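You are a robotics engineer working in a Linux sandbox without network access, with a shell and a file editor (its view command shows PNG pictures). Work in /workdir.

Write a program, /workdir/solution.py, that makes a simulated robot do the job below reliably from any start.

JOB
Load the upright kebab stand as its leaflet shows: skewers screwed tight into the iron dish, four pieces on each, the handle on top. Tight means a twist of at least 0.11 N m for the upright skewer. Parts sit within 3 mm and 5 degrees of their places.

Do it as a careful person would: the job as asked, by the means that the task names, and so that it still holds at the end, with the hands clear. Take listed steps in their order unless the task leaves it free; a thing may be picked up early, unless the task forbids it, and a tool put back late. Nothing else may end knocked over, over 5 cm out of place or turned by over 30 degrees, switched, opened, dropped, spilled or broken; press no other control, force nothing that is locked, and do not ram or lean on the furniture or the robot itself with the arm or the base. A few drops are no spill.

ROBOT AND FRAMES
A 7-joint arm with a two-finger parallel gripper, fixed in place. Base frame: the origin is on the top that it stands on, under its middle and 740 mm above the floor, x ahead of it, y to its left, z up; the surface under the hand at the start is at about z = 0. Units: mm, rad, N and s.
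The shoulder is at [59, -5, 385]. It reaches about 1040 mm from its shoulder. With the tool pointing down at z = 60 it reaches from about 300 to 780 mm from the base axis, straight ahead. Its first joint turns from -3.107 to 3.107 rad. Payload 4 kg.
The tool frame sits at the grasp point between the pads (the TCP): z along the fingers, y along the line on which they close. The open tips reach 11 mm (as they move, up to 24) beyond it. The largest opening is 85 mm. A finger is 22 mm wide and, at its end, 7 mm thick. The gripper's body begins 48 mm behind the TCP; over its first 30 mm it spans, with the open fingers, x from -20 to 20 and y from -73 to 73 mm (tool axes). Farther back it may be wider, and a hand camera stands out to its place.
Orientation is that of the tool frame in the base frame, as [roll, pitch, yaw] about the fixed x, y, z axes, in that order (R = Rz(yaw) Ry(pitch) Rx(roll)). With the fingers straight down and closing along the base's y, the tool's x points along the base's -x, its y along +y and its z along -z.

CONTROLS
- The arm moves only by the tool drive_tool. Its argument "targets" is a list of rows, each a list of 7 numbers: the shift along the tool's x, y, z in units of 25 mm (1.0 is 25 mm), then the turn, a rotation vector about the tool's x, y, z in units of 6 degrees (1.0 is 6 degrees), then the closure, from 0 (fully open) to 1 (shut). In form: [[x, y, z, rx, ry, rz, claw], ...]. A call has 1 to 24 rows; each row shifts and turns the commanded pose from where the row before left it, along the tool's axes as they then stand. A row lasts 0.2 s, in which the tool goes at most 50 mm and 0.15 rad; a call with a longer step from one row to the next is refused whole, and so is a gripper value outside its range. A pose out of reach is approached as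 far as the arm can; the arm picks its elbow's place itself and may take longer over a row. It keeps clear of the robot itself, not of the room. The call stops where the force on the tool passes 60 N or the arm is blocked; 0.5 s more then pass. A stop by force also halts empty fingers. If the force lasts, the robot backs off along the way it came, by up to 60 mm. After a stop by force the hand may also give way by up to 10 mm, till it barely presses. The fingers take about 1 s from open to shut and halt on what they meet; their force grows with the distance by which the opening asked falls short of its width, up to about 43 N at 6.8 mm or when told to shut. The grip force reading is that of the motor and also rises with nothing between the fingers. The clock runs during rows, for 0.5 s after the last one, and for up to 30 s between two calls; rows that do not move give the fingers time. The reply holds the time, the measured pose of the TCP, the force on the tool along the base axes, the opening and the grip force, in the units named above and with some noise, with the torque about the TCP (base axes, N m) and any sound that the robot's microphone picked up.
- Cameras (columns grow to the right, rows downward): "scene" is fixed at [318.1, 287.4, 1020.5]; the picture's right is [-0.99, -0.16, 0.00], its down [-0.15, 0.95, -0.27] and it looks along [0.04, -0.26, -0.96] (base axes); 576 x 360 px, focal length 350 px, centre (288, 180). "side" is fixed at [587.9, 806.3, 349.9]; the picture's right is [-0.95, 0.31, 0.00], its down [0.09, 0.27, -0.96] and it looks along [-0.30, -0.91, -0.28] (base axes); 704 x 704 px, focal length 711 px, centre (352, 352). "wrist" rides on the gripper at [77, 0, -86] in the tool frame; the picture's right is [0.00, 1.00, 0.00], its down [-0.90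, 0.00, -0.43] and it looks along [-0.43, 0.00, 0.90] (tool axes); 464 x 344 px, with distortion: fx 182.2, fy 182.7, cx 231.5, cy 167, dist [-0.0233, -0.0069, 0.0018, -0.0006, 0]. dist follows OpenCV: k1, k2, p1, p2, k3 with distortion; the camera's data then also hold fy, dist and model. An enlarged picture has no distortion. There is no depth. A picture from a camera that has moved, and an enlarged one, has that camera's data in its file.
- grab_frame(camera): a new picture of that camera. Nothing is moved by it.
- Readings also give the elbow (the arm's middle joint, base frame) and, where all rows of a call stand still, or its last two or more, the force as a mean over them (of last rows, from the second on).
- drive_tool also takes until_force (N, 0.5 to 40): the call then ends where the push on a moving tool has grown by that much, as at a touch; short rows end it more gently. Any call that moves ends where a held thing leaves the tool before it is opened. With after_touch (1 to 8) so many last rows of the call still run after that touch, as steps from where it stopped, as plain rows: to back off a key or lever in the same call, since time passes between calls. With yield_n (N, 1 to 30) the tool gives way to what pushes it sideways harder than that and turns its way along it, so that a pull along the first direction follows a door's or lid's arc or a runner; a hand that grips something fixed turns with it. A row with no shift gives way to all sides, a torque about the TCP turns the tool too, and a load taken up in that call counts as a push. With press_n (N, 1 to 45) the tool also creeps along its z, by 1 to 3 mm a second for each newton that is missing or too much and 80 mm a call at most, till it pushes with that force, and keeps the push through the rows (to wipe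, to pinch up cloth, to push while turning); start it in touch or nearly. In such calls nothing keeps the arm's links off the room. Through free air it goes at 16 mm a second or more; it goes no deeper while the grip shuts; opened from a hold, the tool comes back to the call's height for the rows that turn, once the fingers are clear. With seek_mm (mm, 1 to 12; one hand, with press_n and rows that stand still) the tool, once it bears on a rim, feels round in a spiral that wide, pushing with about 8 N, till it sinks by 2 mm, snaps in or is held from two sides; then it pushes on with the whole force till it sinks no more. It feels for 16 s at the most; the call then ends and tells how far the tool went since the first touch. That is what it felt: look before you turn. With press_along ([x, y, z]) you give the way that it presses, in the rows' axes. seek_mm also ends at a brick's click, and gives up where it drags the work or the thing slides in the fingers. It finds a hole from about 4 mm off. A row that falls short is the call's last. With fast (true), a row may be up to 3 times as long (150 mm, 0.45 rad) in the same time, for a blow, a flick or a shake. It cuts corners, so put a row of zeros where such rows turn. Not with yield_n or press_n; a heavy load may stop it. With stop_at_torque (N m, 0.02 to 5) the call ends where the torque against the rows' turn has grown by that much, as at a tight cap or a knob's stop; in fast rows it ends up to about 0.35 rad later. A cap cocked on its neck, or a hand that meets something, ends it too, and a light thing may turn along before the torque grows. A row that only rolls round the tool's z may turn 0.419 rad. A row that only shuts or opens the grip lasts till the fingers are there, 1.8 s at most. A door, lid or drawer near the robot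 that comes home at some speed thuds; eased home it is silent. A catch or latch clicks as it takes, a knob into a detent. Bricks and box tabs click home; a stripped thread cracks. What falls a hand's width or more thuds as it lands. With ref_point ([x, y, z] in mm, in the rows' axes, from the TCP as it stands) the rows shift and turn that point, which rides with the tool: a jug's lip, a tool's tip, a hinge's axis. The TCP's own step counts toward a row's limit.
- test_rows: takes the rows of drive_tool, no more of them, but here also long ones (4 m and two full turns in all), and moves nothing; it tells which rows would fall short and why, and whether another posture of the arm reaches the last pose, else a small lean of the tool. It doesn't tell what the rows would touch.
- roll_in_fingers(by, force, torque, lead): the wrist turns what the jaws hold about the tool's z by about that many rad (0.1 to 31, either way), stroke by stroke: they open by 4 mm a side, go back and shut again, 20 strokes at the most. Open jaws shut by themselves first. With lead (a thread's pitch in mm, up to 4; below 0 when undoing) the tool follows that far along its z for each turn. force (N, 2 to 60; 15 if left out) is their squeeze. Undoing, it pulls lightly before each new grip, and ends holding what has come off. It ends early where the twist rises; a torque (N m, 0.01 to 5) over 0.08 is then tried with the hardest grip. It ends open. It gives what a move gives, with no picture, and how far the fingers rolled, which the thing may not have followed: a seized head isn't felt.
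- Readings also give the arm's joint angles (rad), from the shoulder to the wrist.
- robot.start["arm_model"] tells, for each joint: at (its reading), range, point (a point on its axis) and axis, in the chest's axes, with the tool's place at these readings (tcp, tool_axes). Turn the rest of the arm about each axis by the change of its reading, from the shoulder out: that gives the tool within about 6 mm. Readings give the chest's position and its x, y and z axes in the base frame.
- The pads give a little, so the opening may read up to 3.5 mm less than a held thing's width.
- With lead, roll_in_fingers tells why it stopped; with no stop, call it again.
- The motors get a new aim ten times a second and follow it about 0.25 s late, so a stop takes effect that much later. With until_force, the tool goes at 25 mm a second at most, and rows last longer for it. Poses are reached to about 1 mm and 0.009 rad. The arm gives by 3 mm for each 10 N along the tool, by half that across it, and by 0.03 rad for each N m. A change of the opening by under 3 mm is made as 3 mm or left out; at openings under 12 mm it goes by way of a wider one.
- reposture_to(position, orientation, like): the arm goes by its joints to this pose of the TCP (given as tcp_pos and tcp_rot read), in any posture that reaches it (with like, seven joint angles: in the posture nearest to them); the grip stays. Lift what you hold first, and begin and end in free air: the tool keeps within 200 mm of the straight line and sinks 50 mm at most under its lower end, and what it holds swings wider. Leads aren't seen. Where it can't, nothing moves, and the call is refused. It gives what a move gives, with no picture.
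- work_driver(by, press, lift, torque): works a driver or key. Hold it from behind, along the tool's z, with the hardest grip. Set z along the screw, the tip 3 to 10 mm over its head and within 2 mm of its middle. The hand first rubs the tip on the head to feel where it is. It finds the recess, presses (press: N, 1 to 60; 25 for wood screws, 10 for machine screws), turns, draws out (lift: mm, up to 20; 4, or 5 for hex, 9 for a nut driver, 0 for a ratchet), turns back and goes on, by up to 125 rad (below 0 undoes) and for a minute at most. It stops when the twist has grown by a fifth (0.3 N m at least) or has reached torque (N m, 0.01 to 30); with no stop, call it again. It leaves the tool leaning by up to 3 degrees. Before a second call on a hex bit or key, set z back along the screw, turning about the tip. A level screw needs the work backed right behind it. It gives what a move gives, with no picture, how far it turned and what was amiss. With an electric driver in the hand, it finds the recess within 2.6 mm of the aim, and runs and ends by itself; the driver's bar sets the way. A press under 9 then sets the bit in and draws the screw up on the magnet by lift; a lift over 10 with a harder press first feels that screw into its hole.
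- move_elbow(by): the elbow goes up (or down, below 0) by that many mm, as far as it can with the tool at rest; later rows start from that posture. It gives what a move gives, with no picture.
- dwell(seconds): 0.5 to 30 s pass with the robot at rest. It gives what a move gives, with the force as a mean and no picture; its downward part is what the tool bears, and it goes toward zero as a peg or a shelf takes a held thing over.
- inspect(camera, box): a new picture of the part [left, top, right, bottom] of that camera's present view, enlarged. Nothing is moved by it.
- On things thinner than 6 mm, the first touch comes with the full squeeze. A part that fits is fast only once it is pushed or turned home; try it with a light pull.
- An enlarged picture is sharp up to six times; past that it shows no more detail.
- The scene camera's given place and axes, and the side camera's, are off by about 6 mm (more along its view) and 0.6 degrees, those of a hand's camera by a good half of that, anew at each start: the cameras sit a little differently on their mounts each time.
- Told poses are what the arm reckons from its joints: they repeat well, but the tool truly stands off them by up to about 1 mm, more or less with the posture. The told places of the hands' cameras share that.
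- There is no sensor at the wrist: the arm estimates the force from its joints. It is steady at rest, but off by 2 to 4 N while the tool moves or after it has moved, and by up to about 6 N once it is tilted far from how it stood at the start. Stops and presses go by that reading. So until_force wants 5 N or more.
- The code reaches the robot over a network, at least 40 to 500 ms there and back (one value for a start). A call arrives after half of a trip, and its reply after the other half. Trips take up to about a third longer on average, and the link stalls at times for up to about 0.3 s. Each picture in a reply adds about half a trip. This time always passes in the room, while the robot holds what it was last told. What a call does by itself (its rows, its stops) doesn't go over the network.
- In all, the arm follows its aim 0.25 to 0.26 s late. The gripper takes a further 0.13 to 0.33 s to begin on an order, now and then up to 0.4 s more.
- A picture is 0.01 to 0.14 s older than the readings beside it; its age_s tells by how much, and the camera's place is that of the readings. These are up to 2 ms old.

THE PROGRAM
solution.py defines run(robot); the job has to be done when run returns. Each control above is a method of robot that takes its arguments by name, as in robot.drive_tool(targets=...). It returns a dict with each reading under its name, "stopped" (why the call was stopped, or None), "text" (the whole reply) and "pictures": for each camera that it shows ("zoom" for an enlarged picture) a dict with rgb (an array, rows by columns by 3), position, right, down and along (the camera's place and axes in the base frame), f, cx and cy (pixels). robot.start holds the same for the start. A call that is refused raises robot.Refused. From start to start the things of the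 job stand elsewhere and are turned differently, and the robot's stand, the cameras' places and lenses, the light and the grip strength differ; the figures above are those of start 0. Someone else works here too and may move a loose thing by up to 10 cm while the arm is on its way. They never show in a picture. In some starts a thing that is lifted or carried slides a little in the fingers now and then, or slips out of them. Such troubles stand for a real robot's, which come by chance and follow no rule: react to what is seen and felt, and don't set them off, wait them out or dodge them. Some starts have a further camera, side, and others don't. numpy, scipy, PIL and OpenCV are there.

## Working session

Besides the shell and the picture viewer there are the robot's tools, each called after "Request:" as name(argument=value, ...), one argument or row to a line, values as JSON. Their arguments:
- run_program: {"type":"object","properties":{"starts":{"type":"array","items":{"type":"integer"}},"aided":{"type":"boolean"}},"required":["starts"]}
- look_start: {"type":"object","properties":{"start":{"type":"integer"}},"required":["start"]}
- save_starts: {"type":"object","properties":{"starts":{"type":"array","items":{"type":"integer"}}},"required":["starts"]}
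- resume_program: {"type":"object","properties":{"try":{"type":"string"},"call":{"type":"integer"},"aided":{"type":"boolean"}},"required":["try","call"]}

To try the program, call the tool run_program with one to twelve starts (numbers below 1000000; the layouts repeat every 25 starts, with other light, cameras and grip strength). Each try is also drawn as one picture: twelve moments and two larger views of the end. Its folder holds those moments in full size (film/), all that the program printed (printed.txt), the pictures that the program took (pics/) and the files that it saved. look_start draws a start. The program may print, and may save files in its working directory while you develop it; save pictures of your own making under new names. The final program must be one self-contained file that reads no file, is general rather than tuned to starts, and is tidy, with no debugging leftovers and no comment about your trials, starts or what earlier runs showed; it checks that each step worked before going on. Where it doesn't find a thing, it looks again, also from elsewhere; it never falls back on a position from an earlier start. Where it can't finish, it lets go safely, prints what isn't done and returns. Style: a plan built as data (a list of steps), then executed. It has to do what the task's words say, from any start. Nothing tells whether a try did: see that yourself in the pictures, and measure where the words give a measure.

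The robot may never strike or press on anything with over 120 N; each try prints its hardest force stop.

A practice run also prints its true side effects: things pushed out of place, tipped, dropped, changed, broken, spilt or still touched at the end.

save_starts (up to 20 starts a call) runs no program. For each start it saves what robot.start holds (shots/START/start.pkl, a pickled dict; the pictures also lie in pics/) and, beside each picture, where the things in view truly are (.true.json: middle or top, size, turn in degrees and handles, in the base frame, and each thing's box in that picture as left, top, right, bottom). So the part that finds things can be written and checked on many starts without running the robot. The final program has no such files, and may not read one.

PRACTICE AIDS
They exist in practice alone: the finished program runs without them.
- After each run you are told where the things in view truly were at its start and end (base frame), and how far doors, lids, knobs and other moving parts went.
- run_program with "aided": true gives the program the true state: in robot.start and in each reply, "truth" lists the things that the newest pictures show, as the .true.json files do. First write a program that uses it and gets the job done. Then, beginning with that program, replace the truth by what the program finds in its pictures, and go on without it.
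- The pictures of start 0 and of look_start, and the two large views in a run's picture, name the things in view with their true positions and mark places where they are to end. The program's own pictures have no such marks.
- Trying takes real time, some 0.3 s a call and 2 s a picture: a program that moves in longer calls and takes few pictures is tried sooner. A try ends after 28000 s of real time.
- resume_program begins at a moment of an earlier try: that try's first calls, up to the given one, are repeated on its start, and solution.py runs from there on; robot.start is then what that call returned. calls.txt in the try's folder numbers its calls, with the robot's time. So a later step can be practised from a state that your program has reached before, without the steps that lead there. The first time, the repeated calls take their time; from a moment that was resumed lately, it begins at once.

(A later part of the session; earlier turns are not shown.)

View /workdir/v/sc0.png

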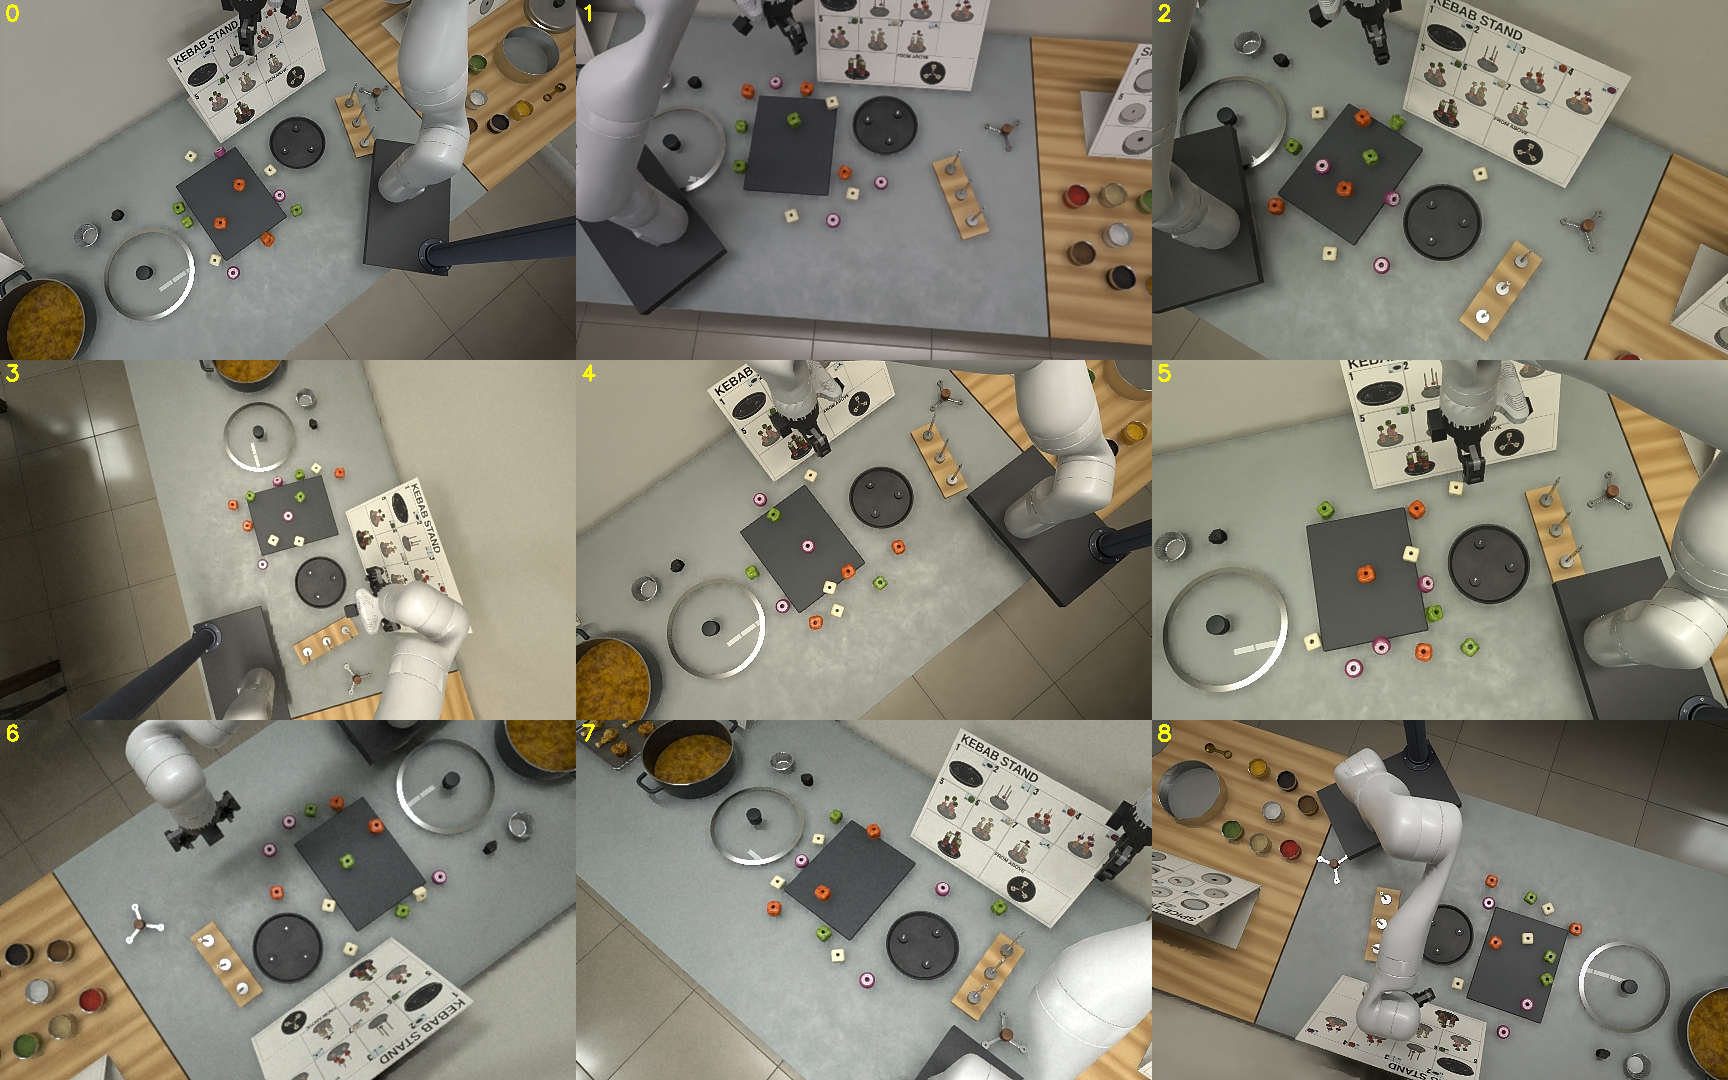

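View /workdir/v/sc1.png

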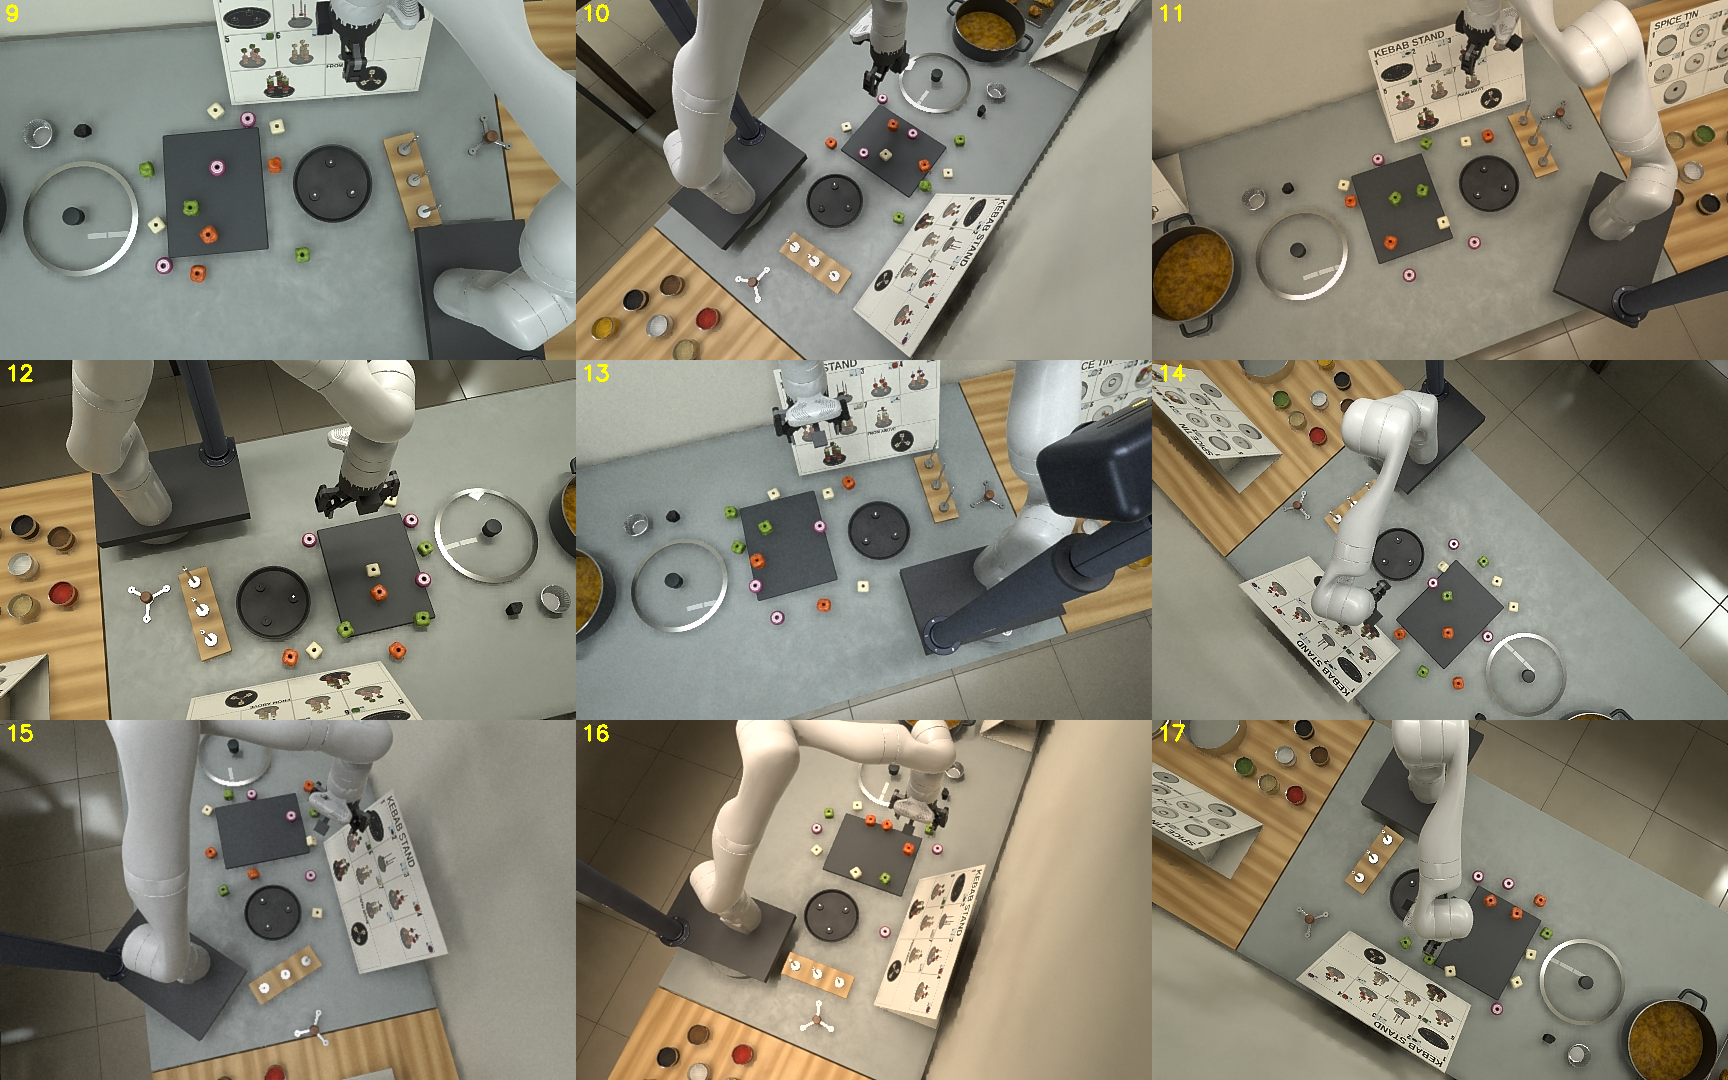

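View /workdir/v/sc2.png

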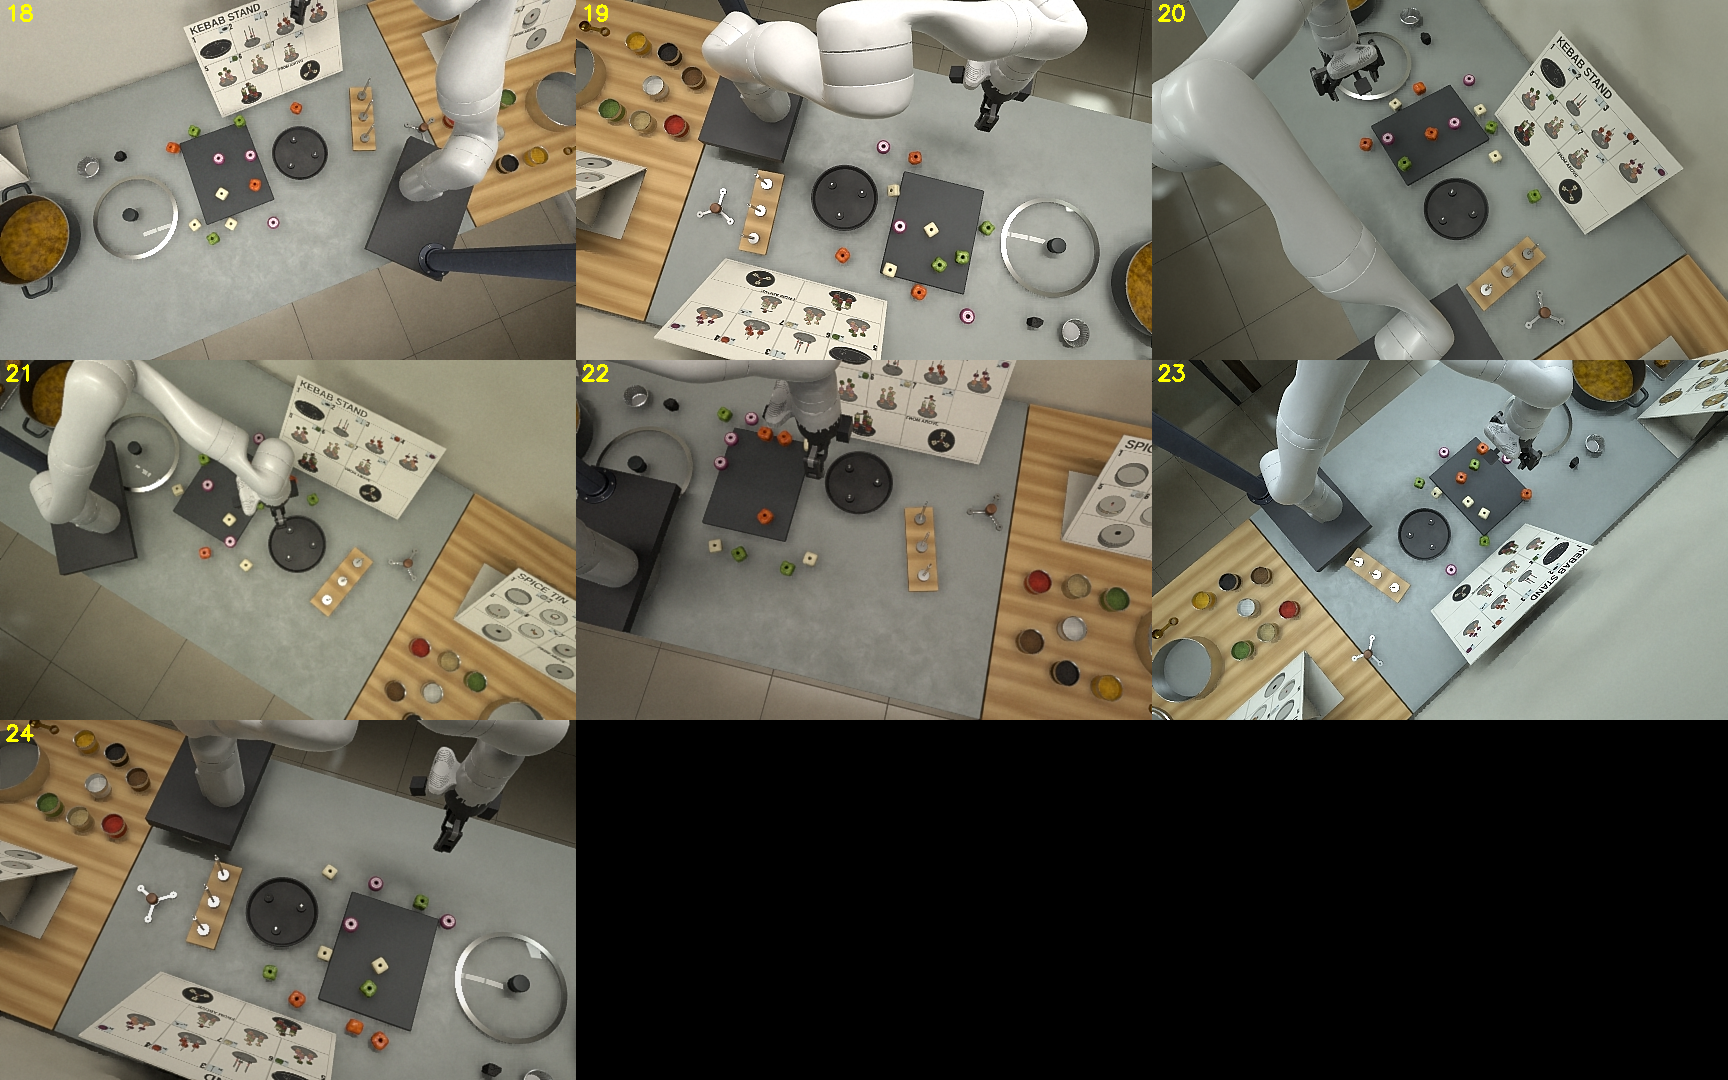

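```bash
cd /workdir; cat > solution.py <<'EOF'
import numpy as np, pickle
def run(robot):
    out=[]
    for cam,box in [('side',[30,180,190,340]),('side',[160,180,320,340]),('side',[130,300,290,420]),('side',[345,255,475,385]),
                    ('side',[250,340,380,430]),('side',[45,470,145,545]),('side',[205,510,335,590]),('side',[130,390,250,460]),('side',[310,410,410,505]),
                    ('scene',[165,0,335,145]),('scene',[265,60,305,100]),('wrist',[130,170,330,340]),('wrist',[240,0,350,100]),('wrist',[0,0,464,344]),('wrist',[300,60,340,100])]:
        r=robot.inspect(camera=cam,box=box)
        z=r['pictures']['zoom']
        print(cam,box,z['rgb'].shape,{k:v for k,v in z.items() if k!='rgb'},r.get('t'))
    print(r.keys()); print(r['text'])
    r=robot.grab_frame(camera='wrist'); print(r.keys(),r['text'])
    r=robot.drive_tool(targets=[[0,0,-1,0,0,0,0]]); print(r.keys(),r['text'],r['pictures'].keys())
    r=robot.test_rows(targets=[[0,0,-1,0,0,0,0],[-20,0,0,0,0,0,0]]); print(r.keys(),r['text'])
    r=robot.dwell(seconds=0.5); print(r.keys(),r['text'])
    print([m for m in dir(robot) if not m.startswith('_')])
EOF
```

```text
(no output)
```

Request:
run_program(
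  starts=[0],
)

```text
start 0: the program ran to its end; ended at 5 s after 19 calls; force stops 0; side effects: none; picture: runs/003_start0/film.png
truly, at the start (base frame, mm): iron drip dish middle [342.0, -119.0, 14.0], turned -46.0 degrees; orange tikka cube middle [520.0, 161.0, 26.0], turned -168.0 degrees; orange tikka cube middle [490.0, 43.0, 26.0], turned -87.0 degrees; orange tikka cube middle [384.0, 185.0, 18.0], turned -115.0 degrees; onion chunk middle [462.0, 290.0, 9.0], turned -140.0 degrees; onion chunk middle [370.0, 53.0, 9.0], turned 140.0 degrees; onion chunk middle [570.0, -52.0, 15.0], turned -29.0 degrees; green tikka cube middle [618.0, 172.0, 16.0], turned 133.0 degrees; green tikka cube middle [653.0, 135.0, 14.0], turned -146.0 degrees; green tikka cube middle [314.0, 91.0, 14.0], turned -62.0 degrees; paneer cube middle [518.0, 262.0, 13.0], turned 170.0 degrees; paneer cube middle [654.0, -26.0, 10.0], turned -23.0 degrees; paneer cube middle [410.0, -18.0, 10.0], turned 52.0 degrees; three-armed handle middle [109.0, -331.0, 16.0], turned 135.0 degrees; upright skewer middle [140.0, -145.0, 80.0], turned -155.0 degrees; upright skewer middle [170.0, -208.0, 80.0], turned -155.0 degrees
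truly, at the end (base frame, mm): iron drip dish middle [342.0, -119.0, 14.0], turned -46.0 degrees; orange tikka cube middle [520.0, 161.0, 26.0], turned -168.0 degrees; orange tikka cube middle [490.0, 43.0, 26.0], turned -87.0 degrees; orange tikka cube middle [384.0, 185.0, 18.0], turned -115.0 degrees; onion chunk middle [462.0, 290.0, 9.0], turned -140.0 degrees; onion chunk middle [370.0, 53.0, 9.0], turned 140.0 degrees; onion chunk middle [570.0, -52.0, 15.0], turned -29.0 degrees; green tikka cube middle [618.0, 172.0, 16.0], turned 133.0 degrees; green tikka cube middle [653.0, 135.0, 14.0], turned -146.0 degrees; green tikka cube middle [314.0, 91.0, 14.0], turned -62.0 degrees; paneer cube middle [518.0, 262.0, 13.0], turned 170.0 degrees; paneer cube middle [654.0, -26.0, 10.0], turned -23.0 degrees; paneer cube middle [410.0, -18.0, 10.0], turned 52.0 degrees; three-armed handle middle [109.0, -331.0, 16.0], turned 135.0 degrees; upright skewer middle [140.0, -145.0, 80.0], turned -155.0 degrees; upright skewer middle [170.0, -208.0, 80.0], turned -155.0 degrees
4, 3) {'position': array([ 394.9, -239.9,  420.7]), 'right': array([5.e-04, 1.e+00, 3.e-04]), 'down': array([ 9.022e-01, -6.000e-04,  4.313e-01]), 'along': array([ 0.4313, -0.    , -0.9022]), 'f': 583.0, 'cx': 18.3, 'cy': 562.8, 'age_s': 0.11} None
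wrist [0, 0, 464, 344] (348, 464, 3) {'position': array([ 394.9, -239.9,  420.7]), 'right': array([5.e-04, 1.e+00, 3.e-04]), 'down': array([ 9.022e-01, -6.000e-04,  4.313e-01]), 'along': array([ 0.4313, -0.    , -0.9022]), 'f': 147.1, 'cx': 227.3, 'cy': 169.7, 'age_s': 0.117} None
wrist [300, 60, 340, 100] (348, 464, 3) {'position': array([ 394.9, -239.9,  420.7]), 'right': array([5.e-04, 1.e+00, 3.e-04]), 'down': array([ 9.022e-01, -6.000e-04,  4.313e-01]), 'along': array([ 0.4313, -0.    , -0.9022]), 'f': 1505.4, 'cx': -513.4, 'cy': 905.6, 'age_s': 0.11} None
dict_keys(['stopped', 'text', '8.26 times; it has an f, cx and cy of its own', 'pictures'])
8.26 times; it has an f, cx and cy of its own
dict_keys(['stopped', 'text', 'taken', 'pictures']) taken
dict_keys(['stopped', 'text', 't', 'tcp_pos', 'tcp_rot', 'contact_force', 'wrist_torque', 'width', 'grasp_force', 'joint angles', 'elbow', "joints allow a turn about the tool's z of", 'chest position', 'chest axes', 'pictures']) t: 3.3
tcp_pos: [471.5, -239.4, 359.6]
tcp_rot: [3.142, 0.002, -3.142]
contact_force: [0.7, -0.5, 0.1]
wrist_torque: [0.09, 0.11, 0.08]
width: 85.2
grasp_force: 0.0
joint angles: [-0.239, 0.449, 0.447, 1.464, -0.197, 1.271, -2.435]
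elbow: [237.8, -49.9, 763.0]
joints allow a turn about the tool's z of: [1.396, -6.283]
chest position: [0.1, 0.1, 384.9]
chest axes: [[1.0, 0.0, 0.0], [0.0, 1.0, 0.0], [0.0, 0.0, 1.0]] dict_keys([])
dict_keys(['stopped', 'text', 'would fall short', 'pictures']) would fall short: row 2 (row 2: joint 4 at its end (1 is at the shoulder); short by 289.0 mm and 0.0 rad; no clear posture reaches the last pose from here)
dict_keys(['stopped', 'text', 't', 'tcp_pos', 'tcp_rot', 'contact_force', 'mean force', 'wrist_torque', 'width', 'grasp_force', 'joint angles', 'elbow', 'chest position', 'chest axes', 'pictures']) t: 4.5
tcp_pos: [471.6, -239.6, 359.2]
tcp_rot: [3.142, 0.0, -3.142]
contact_force: [0.7, -0.5, 0.3]
mean force: [0.65, -0.39, 0.29]
wrist_torque: [0.09, 0.12, 0.07]
width: 85.2
grasp_force: 0.1
joint angles: [-0.241, 0.45, 0.447, 1.464, -0.199, 1.272, -2.435]
elbow: [238.9, -49.8, 762.0]
chest position: [0.1, 0.1, 384.9]
chest axes: [[1.0, 0.0, 0.0], [0.0, 1.0, 0.0], [0.0, 0.0, 1.0]]
['Refused', 'start']
```

```bash
cd /workdir; ls runs/003_start0 runs/003_start0/pics | tr '\n' ' '; cut -c1-60,200-330 runs/003_start0/printed.txt | head -14; cat runs/003_start0/calls.txt | head -30
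cat > mont.py <<'EOF'
import sys,cv2,numpy as np
def mont(files,out,cols,w=None):
    ims=[cv2.imread(f) if isinstance(f,str) else f for f in files]
    if w: ims=[cv2.resize(i,(w,int(i.shape[0]*w/i.shape[1])),interpolation=cv2.INTER_AREA if w<i.shape[1] else cv2.INTER_CUBIC) for i in ims]
    H=max(i.shape[0] for i in ims);W=max(i.shape[1] for i in ims)
    rows=(len(ims)+cols-1)//cols
    o=np.zeros((rows*H,cols*W,3),np.uint8)
    for k,i in enumerate(ims):
        o[k//cols*H:k//cols*H+i.shape[0],k%cols*W:k%cols*W+i.shape[1]]=i
    cv2.imwrite(out,o)
if __name__=='__main__':
    mont(sys.argv[4:],sys.argv[1],int(sys.argv[2]),int(sys.argv[3]) or None)
EOF
f=(runs/003_start0/pics/*zoom*.png); python3 mont.py v/a.png 2 0 ${f[@]:0:4};  python3 mont.py v/b.png 2 0 ${f[@]:4:5}
```

```text
runs/003_start0: calls.txt film film.png pics printed.txt solution.py  runs/003_start0/pics: 000_scene.json 000_scene.png 000_side.json 000_side.png 000_wrist.json 000_wrist.png 001_zoom.json 001_zoom.png 002_zoom.json 002_zoom.png 003_zoom.json 003_zoom.png 004_zoom.json 004_zoom.png 005_zoom.json 005_zoom.png 006_zoom.json 006_zoom.png 007_zoom.json 007_zoom.png 008_zoom.json 008_zoom.png 009_zoom.json 009_zoom.png 010_zoom.json 010_zoom.png 011_zoom.json 011_zoom.png 012_zoom.json 012_zoom.png 013_zoom.json 013_zoom.png 014_zoom.json 014_zoom.png 015_zoom.json 015_zoom.png 016_wrist.json 016_wrist.png side [30, 180, 190, 340] (704, 704, 3) {'position': array([59111, -0.2836]), 'f': 3129.8, 'cx': 1416.8, 'cy': 756.8, 'age_s': 0.103} None
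side [160, 180, 320, 340] (704, 704, 3) {'position': array([.9111, -0.2836]), 'f': 3129.8, 'cx': 844.8, 'cy': 756.8, 'age_s': 0.13} None
side [130, 300, 290, 420] (704, 704, 3) {'position': array([.9111, -0.2836]), 'f': 3129.8, 'cx': 976.8, 'cy': 316.8, 'age_s': 0.113} None
side [345, 255, 475, 385] (704, 704, 3) {'position': array([.9111, -0.2836]), 'f': 3852.1, 'cx': 37.9, 'cy': 525.3, 'age_s': 0.106} None
side [250, 340, 380, 430] (704, 704, 3) {'position': array([.9111, -0.2836]), 'f': 3852.1, 'cx': 552.4, 'cy': 173.3, 'age_s': 0.119} None
side [45, 470, 145, 545] (704, 704, 3) {'position': array([59111, -0.2836]), 'f': 5007.7, 'cx': 2161.3, 'cy': -742.7, 'age_s': 0.113} None
side [205, 510, 335, 590] (704, 704, 3) {'position': array([.9111, -0.2836]), 'f': 3852.1, 'cx': 796.1, 'cy': -720.2, 'age_s': 0.129} None
side [130, 390, 250, 460] (704, 704, 3) {'position': array([.9111, -0.2836]), 'f': 4173.1, 'cx': 1302.4, 'cy': -76.3, 'age_s': 0.132} None
side [310, 410, 410, 505] (704, 704, 3) {'position': array([.9111, -0.2836]), 'f': 5007.7, 'cx': 295.7, 'cy': -390.7, 'age_s': 0.126} None
scene [165, 0, 335, 145] (360, 576, 3) {'position': array([ -0.2635, -0.9637]), 'f': 870.2, 'cx': 382.3, 'cy': 446.9, 'age_s': 0.11} None
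scene [265, 60, 305, 100] (360, 576, 3) {'position': array([ -0.2635, -0.9637]), 'f': 3154.6, 'cx': 315.0, 'cy': 1080.0, 'age_s': 0.113} None
wrist [130, 170, 330, 340] (348, 464, 3) {'position': array(0.4313, -0.    , -0.9022]), 'f': 359.9, 'cx': 234.6, 'cy': -5.8, 'age_s': 0.127} None
wrist [240, 0, 350, 100] (348, 464, 3) {'position': array([ 4313, -0.    , -0.9022]), 'f': 583.0, 'cx': 18.3, 'cy': 562.8, 'age_s': 0.11} None
wrist [0, 0, 464, 344] (348, 464, 3) {'position': array([ 3913, -0.    , -0.9022]), 'f': 147.1, 'cx': 227.3, 'cy': 169.7, 'age_s': 0.117} None
1 0.1 s inspect
2 0.2 s inspect
3 0.4 s inspect
4 0.6 s inspect
5 0.7 s inspect
6 0.9 s inspect
7 1.0 s inspect
8 1.2 s inspect
9 1.4 s inspect
10 1.5 s inspect
11 1.7 s inspect
12 1.8 s inspect
13 2.0 s inspect
14 2.1 s inspect
15 2.3 s inspect
16 2.5 s grab_frame
17 3.3 s drive_tool
18 3.4 s test_rows
19 4.5 s dwell
```

View /workdir/v/a.png

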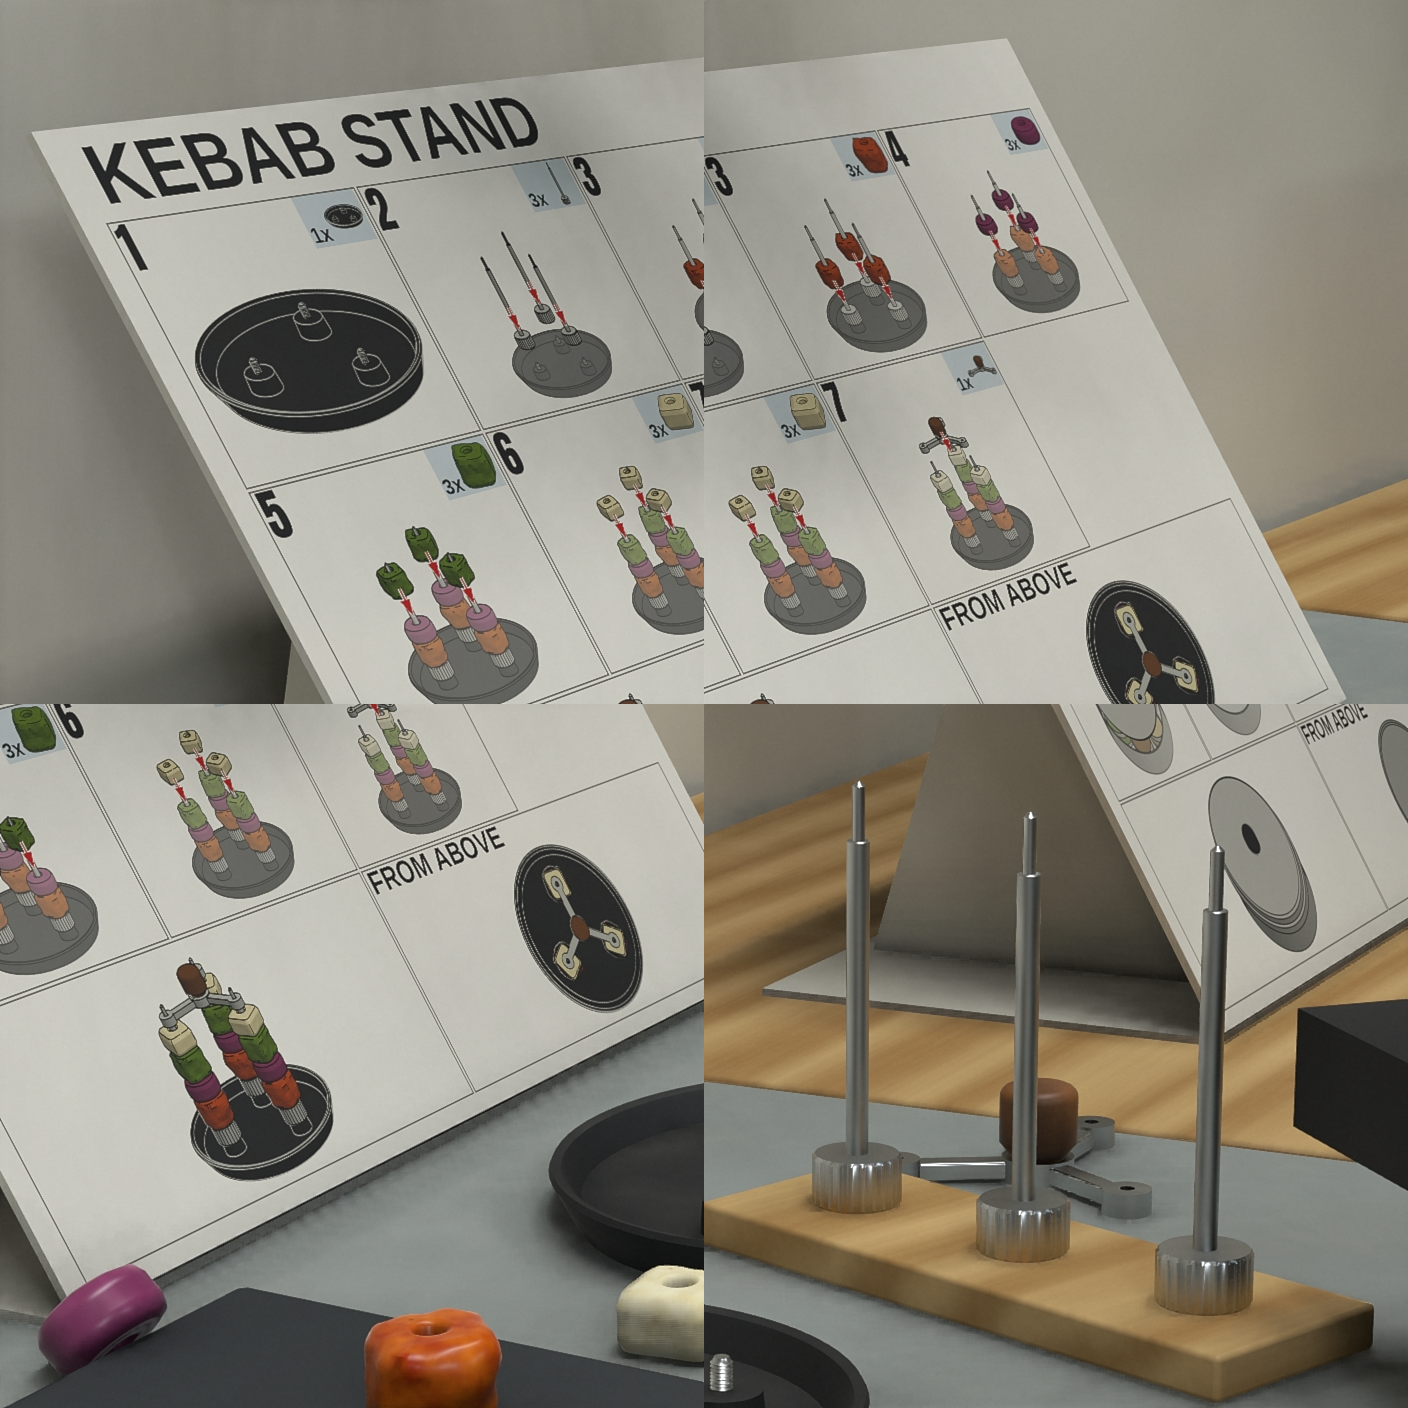

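View /workdir/v/b.png

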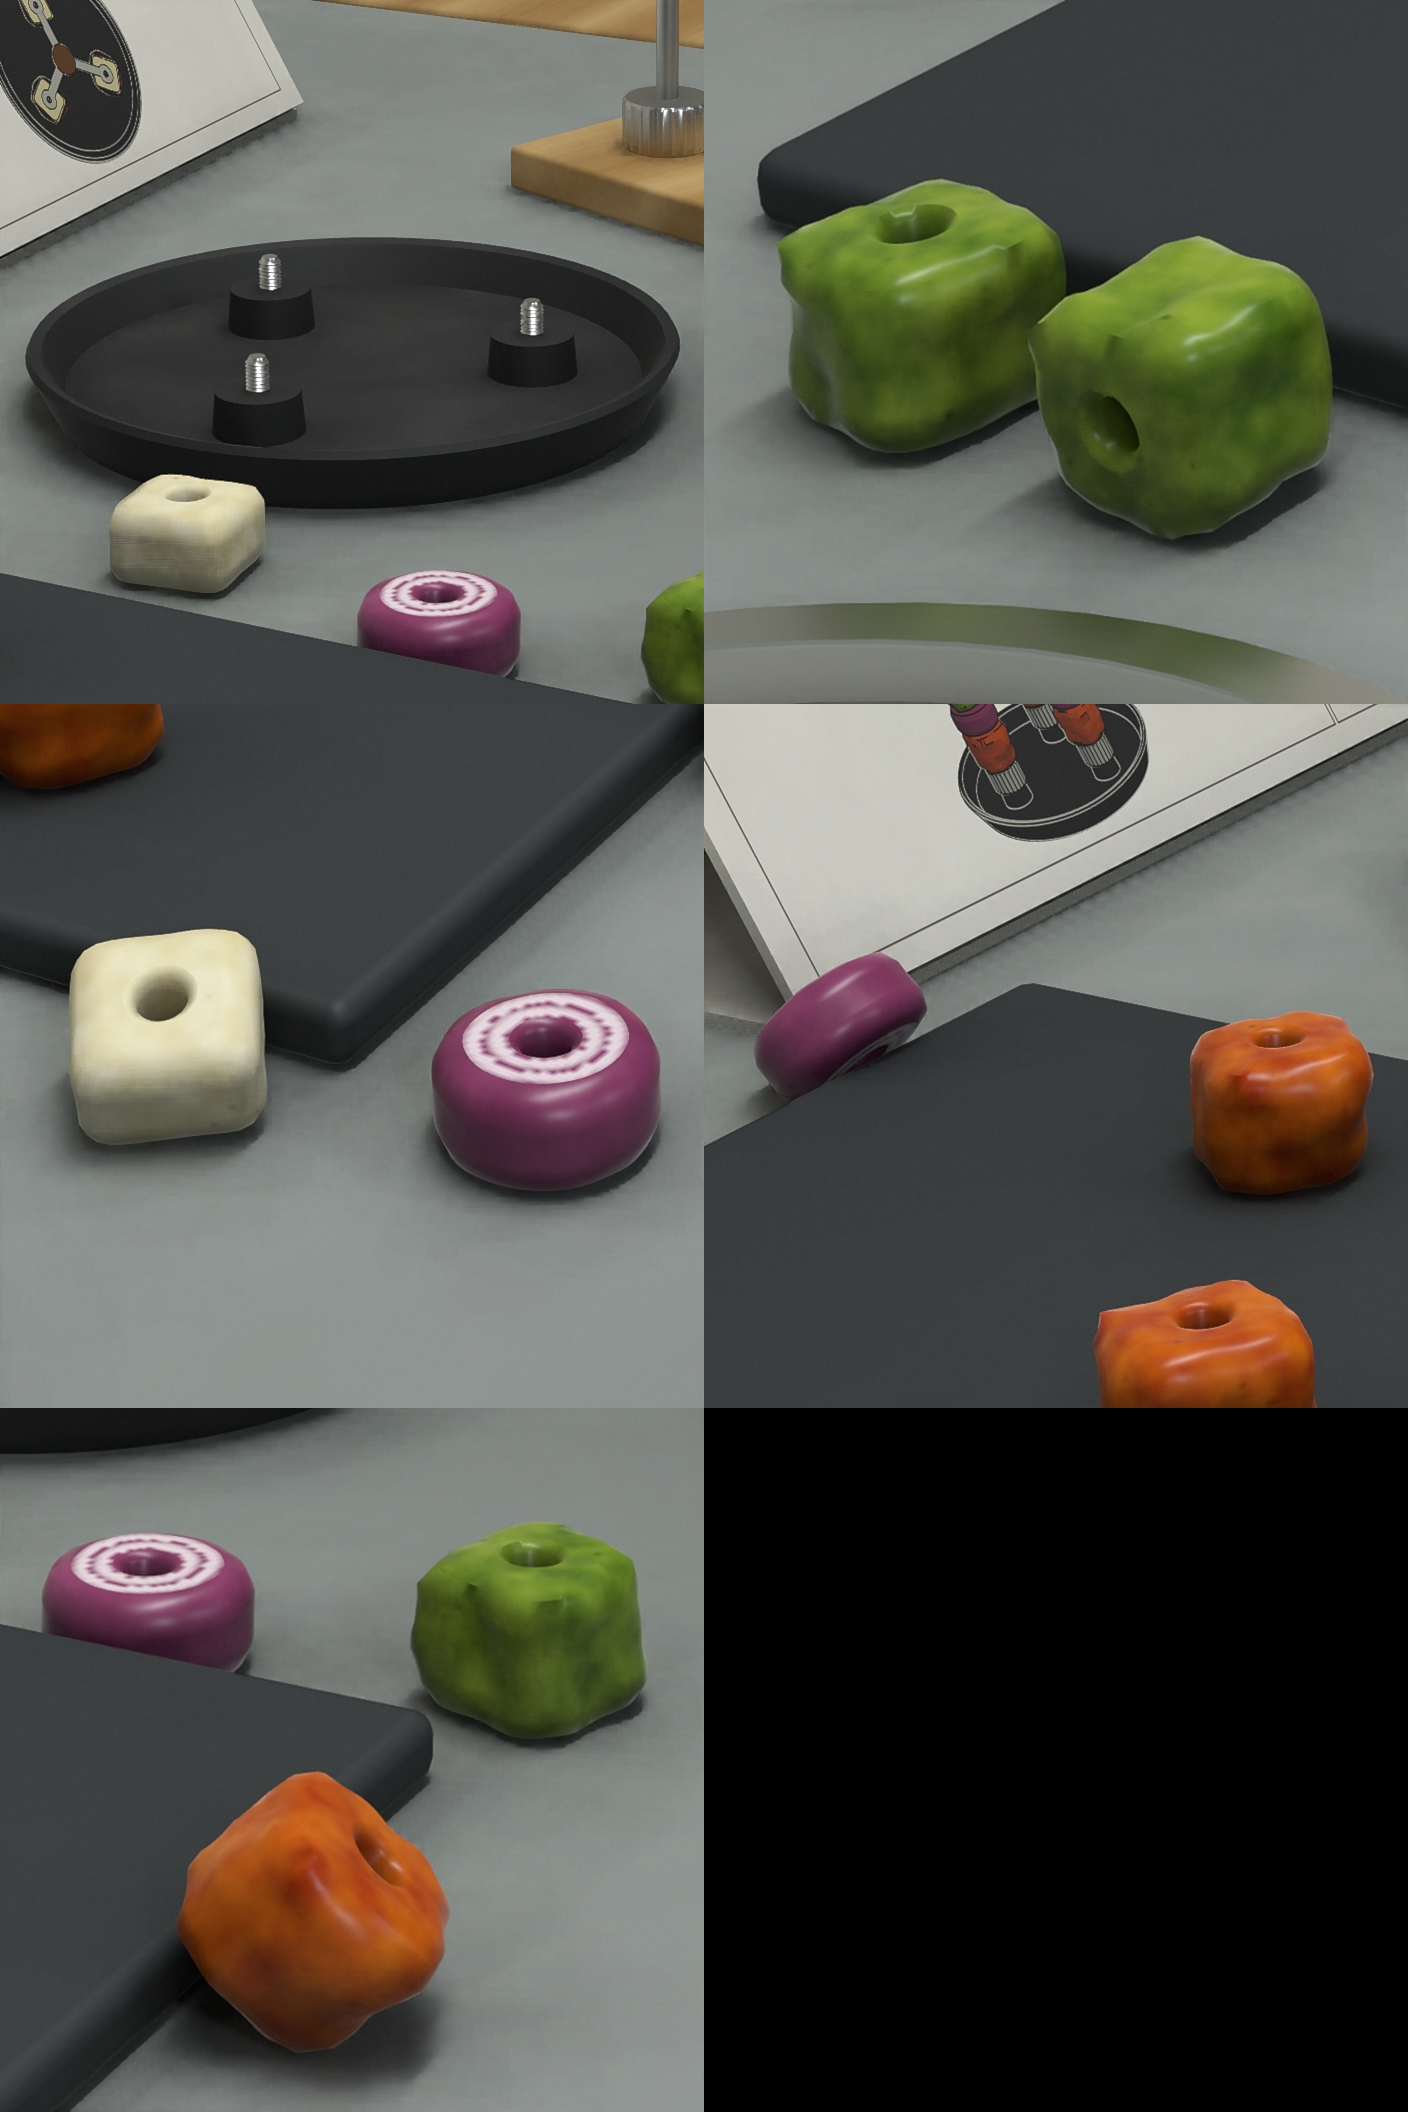

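```bash
cd /workdir; cat > m1.py <<'EOF'
import json,numpy as np
def cam(f):
    c=json.load(open(f)); return {k:np.array(v) for k,v in c.items()}
def ray(c,u,v): return c['along']+c['right']*(u-c['cx'])/c['f']+c['down']*(v-c['cy'])/c['f']
def onz(c,u,v,z):
    d=ray(c,u,v); return c['position']+d*(z-c['position'][2])/d[2]
def proj(c,p):
    q=np.array(p)-c['position']; return np.array([q@c['right'],q@c['down']])/(q@c['along'])*c['f']+[c['cx'],c['cy']]
c=cam('runs/003_start0/pics/005_zoom.json')
P=np.array([onz(c,u,v,27) for u,v in[(270,255),(533,299),(257,354)]]);m=P.mean(0)
print(P,m,np.linalg.norm(P-m,axis=1),np.degrees(np.arctan2(*(P-m)[:,1::-1].T)))
d=(np.array([342,-119,20])-c['position'])@c['along'];s=d/c['f'];print('mm/px',s,'dish',(680-26)*s,'boss',88*s,'stud',23*s,'stud h',37*s/0.93,'boss h',42*s/0.93)
c=cam('runs/003_start0/pics/004_zoom.json')
d=(np.array([140,-145,80])-c['position'])@c['along'];s=d/c['f'];print('mm/px',s,'nut',98*s,'rod',24*s,'pin',14*s,'pin h',(913-845)*s/0.97,'nut h',48*s/0.97,'rod h',(1248-913)*s/.97)
d=(np.array([109,-331,16])-c['position'])@c['along'];s=d/c['f'];print('knob',78*s,'h',68*s/.97,'eye',50*s,'hole',16*s,'eye h',23*s)
c=cam('runs/003_start0/pics/007_zoom.json')
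d=(np.array([462,290,9])-c['position'])@c['along'];s=d/c['f'];print('onion',228*s,'hole',70*s,'white',166*s,'paneer hole',62*s*1.02)
EOF
python3 m1.py
```

```text
[[ 346.02524064 -179.88051337   27.        ]
 [ 288.95746424 -120.57212833   27.        ]
 [ 369.55220813 -100.14697463   27.        ]] [ 334.844971   -133.53320544   27.        ] [47.67673836 47.68283545 48.15841273] [-76.43775659 164.22749272  43.88860715]
mm/px 0.2622397523428779 dish 171.50479803224215 boss 23.077098206173254 stud 6.031514303886191 stud h 10.433194448049981 boss h 11.843085589678356
mm/px 0.2796616780457413 nut 27.40684444848265 rod 6.711880273097792 pin 3.9152634926403787 pin h 19.60514856403135 nut h 13.838928398139778 rod h 96.58418777868386
knob 25.80038059759612 h 23.188288139525987 eye 16.538705511279563 hole 5.2923857636094604 eye h 7.607804535188599
onion 35.79420954803874 hole 10.989450299836454 white 26.060696425326448 paneer hole 9.928183385166532
```

```bash
cd /workdir; mkdir -p ex; cat > ex/base.py <<'EOF'
import numpy as np, pickle, cv2
from scipy.spatial.transform import Rotation as Rot
np.set_printoptions(precision=2,suppress=True,linewidth=170)
UP=np.array([0,0,1.])
def unit(v): v=np.asarray(v,float); return v/np.linalg.norm(v)
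def rot(v): return Rot.from_rotvec(v).as_matrix()
def rotvec(R): return Rot.from_matrix(R).as_rotvec()
def down(az,tilt=0.):
    """camera side of the tool toward azimuth az; tilt>0 leans the wrist away from the camera side"""
    x=np.array([np.cos(az),np.sin(az),0]);z=-UP
    return np.c_[x,np.cross(z,x),z]@rot([0,tilt,0])
CAM=np.array([77,0,-86.])
class Arm:
    def __init__(s,robot):
        s.r=robot; s.take(robot.start); s.cp,s.cR=s.p.copy(),s.R.copy(); s.claw=max(0,min(1,1-s.last['width']/85.2)); s.log=[]
    def take(s,r,tag=None):
        s.last=r; s.p=np.array(r['tcp_pos']); s.R=Rot.from_euler('xyz',r['tcp_rot']).as_matrix(); s.q=np.array(r['joint angles'])
        if tag:
            known=('t','tcp_pos','tcp_rot','contact_force','wrist_torque','width','grasp_force','joint angles','elbow','chest position','chest axes','pictures','text','truth',"joints allow a turn about the tool's z of")
            print(tag,'t',r['t'],'p',r['tcp_pos'],'dp',s.p-s.cp,'dR',np.degrees(rotvec(s.R@s.cR.T)),'F',r['contact_force'],'T',r['wrist_torque'],'w',r['width'],r['grasp_force'],{k:v for k,v in r.items() if k not in known and v is not None})
        return r
    def sync(s): s.cp,s.cR=s.p.copy(),s.R.copy()
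    def rows(s,p,R,step=40,turn=0.13):
        w=rotvec(s.cR.T@R); n=int(max(1,np.ceil(np.linalg.norm(p-s.cp)/step),np.ceil(np.linalg.norm(w)/turn)))
        out=[];pp,RR=s.cp,s.cR
        for i in range(1,n+1):
            pn=s.cp+(p-s.cp)*i/n; Rn=s.cR@rot(w*i/n)
            out.append([*(RR.T@(pn-pp)/25),*(np.degrees(rotvec(RR.T@Rn))/6),s.claw]); pp,RR=pn,Rn
        return [[float(x) for x in r] for r in out]
    def go(s,p,R=None,tag='go',step=40,still=2,**kw):
        p=np.array(p,float); R=s.cR if R is None else R
        rows=s.rows(p,R,step)+[[0,0,0,0,0,0,s.claw]]*still
        s.cp,s.cR=p,R
        for i in range(0,len(rows),24):
            r=s.take(s.r.drive_tool(targets=rows[i:i+24],**kw),tag)
            if r['stopped']: s.sync(); break
        return r
    def grip(s,w,tag='grip'):
        s.claw=float(np.clip(1-w/85,0,1)); return s.take(s.r.drive_tool(targets=[[0,0,0,0,0,0,s.claw]]*3),tag)
    def zoom(s,P,size,camera='wrist'):
        c=s.r.start['pictures'].get(camera) or s.r.grab_frame(camera=camera)['pictures'][camera]
        if camera=='wrist':
            q=s.R.T@(np.array(P)-s.p)-CAM
            x,y,z=q[1],q@[-.9022,0,-.4313],q@[-.4313,0,.9022]
        else:
            q=np.array(P)-c['position']; x,y,z=q@c['right'],q@c['down'],q@c['along']
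        u,v=c['cx']+c['f']*x/z,c['cy']+c['f']*y/z; h=c['f']*size/2/z
        H,W=c['rgb'].shape[:2]
        box=[int(max(0,u-h)),int(max(0,v-h)),int(min(W,u+h)),int(min(H,v+h))]
        z=s.r.inspect(camera=camera,box=box)
        s.log.append(dict(pic=z['pictures']['zoom'],p=s.p,R=s.R,q=s.q,w=s.last['width'],truth=z.get('truth'),camera=camera))
        return z
def show(r,name):
    for t in r.get('truth') or []:
        if name in t['name']: print('   truth',t['name'],t['centre'],t['yaw'],t['tilt'],t['foot_top_z'])
EOF
cat > ex/e1.py <<'EOF'
def run(robot):
    a=Arm(robot)
    print(type(robot.start.get('truth')))
    sk=np.array([170,-208,146.]); stud=np.array([342+48*np.cos(np.radians(164)),-119+48*np.sin(np.radians(164)),27])
    R=down(np.radians(200))
    a.go([300,-200,300],R)
    a.go(sk+[0,0,60]);print(a.q)
    show(a.zoom(sk,50),'skewer'); a.zoom(sk-[0,0,120],70); a.zoom(sk,300,'side')
    a.grip(30)
    a.go(sk+[0,0,-22],step=20)
    a.zoom(sk,50); a.zoom(sk,200,'side')
    a.grip(0); a.zoom(sk,50); a.zoom(sk,200,'side')
    a.go(a.cp+[0,0,50],step=15)
    show(a.zoom(a.p-[0,0,105],60),'skewer'); show(a.zoom(a.p-[0,0,50],200,'side'),'skewer')
    a.go(stud+[0,0,110+25])
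    a.zoom(stud+[0,0,15],70); show(a.zoom(stud+[0,0,15],100,'side'),'skewer')
    a.go(stud+[0,0,110+3],step=10)
    a.go(stud+[0,0,110-12],step=2,until_force=8,still=0)
    a.zoom(stud+[0,0,5],70); show(a.zoom(stud+[0,0,15],100,'side'),'skewer')
    a.take(robot.dwell(seconds=1),'dwell')
    pickle.dump(a.log,open('log.pkl','wb'))
EOF
cat ex/base.py ex/e1.py > solution.py
```

```text
(no output)
```

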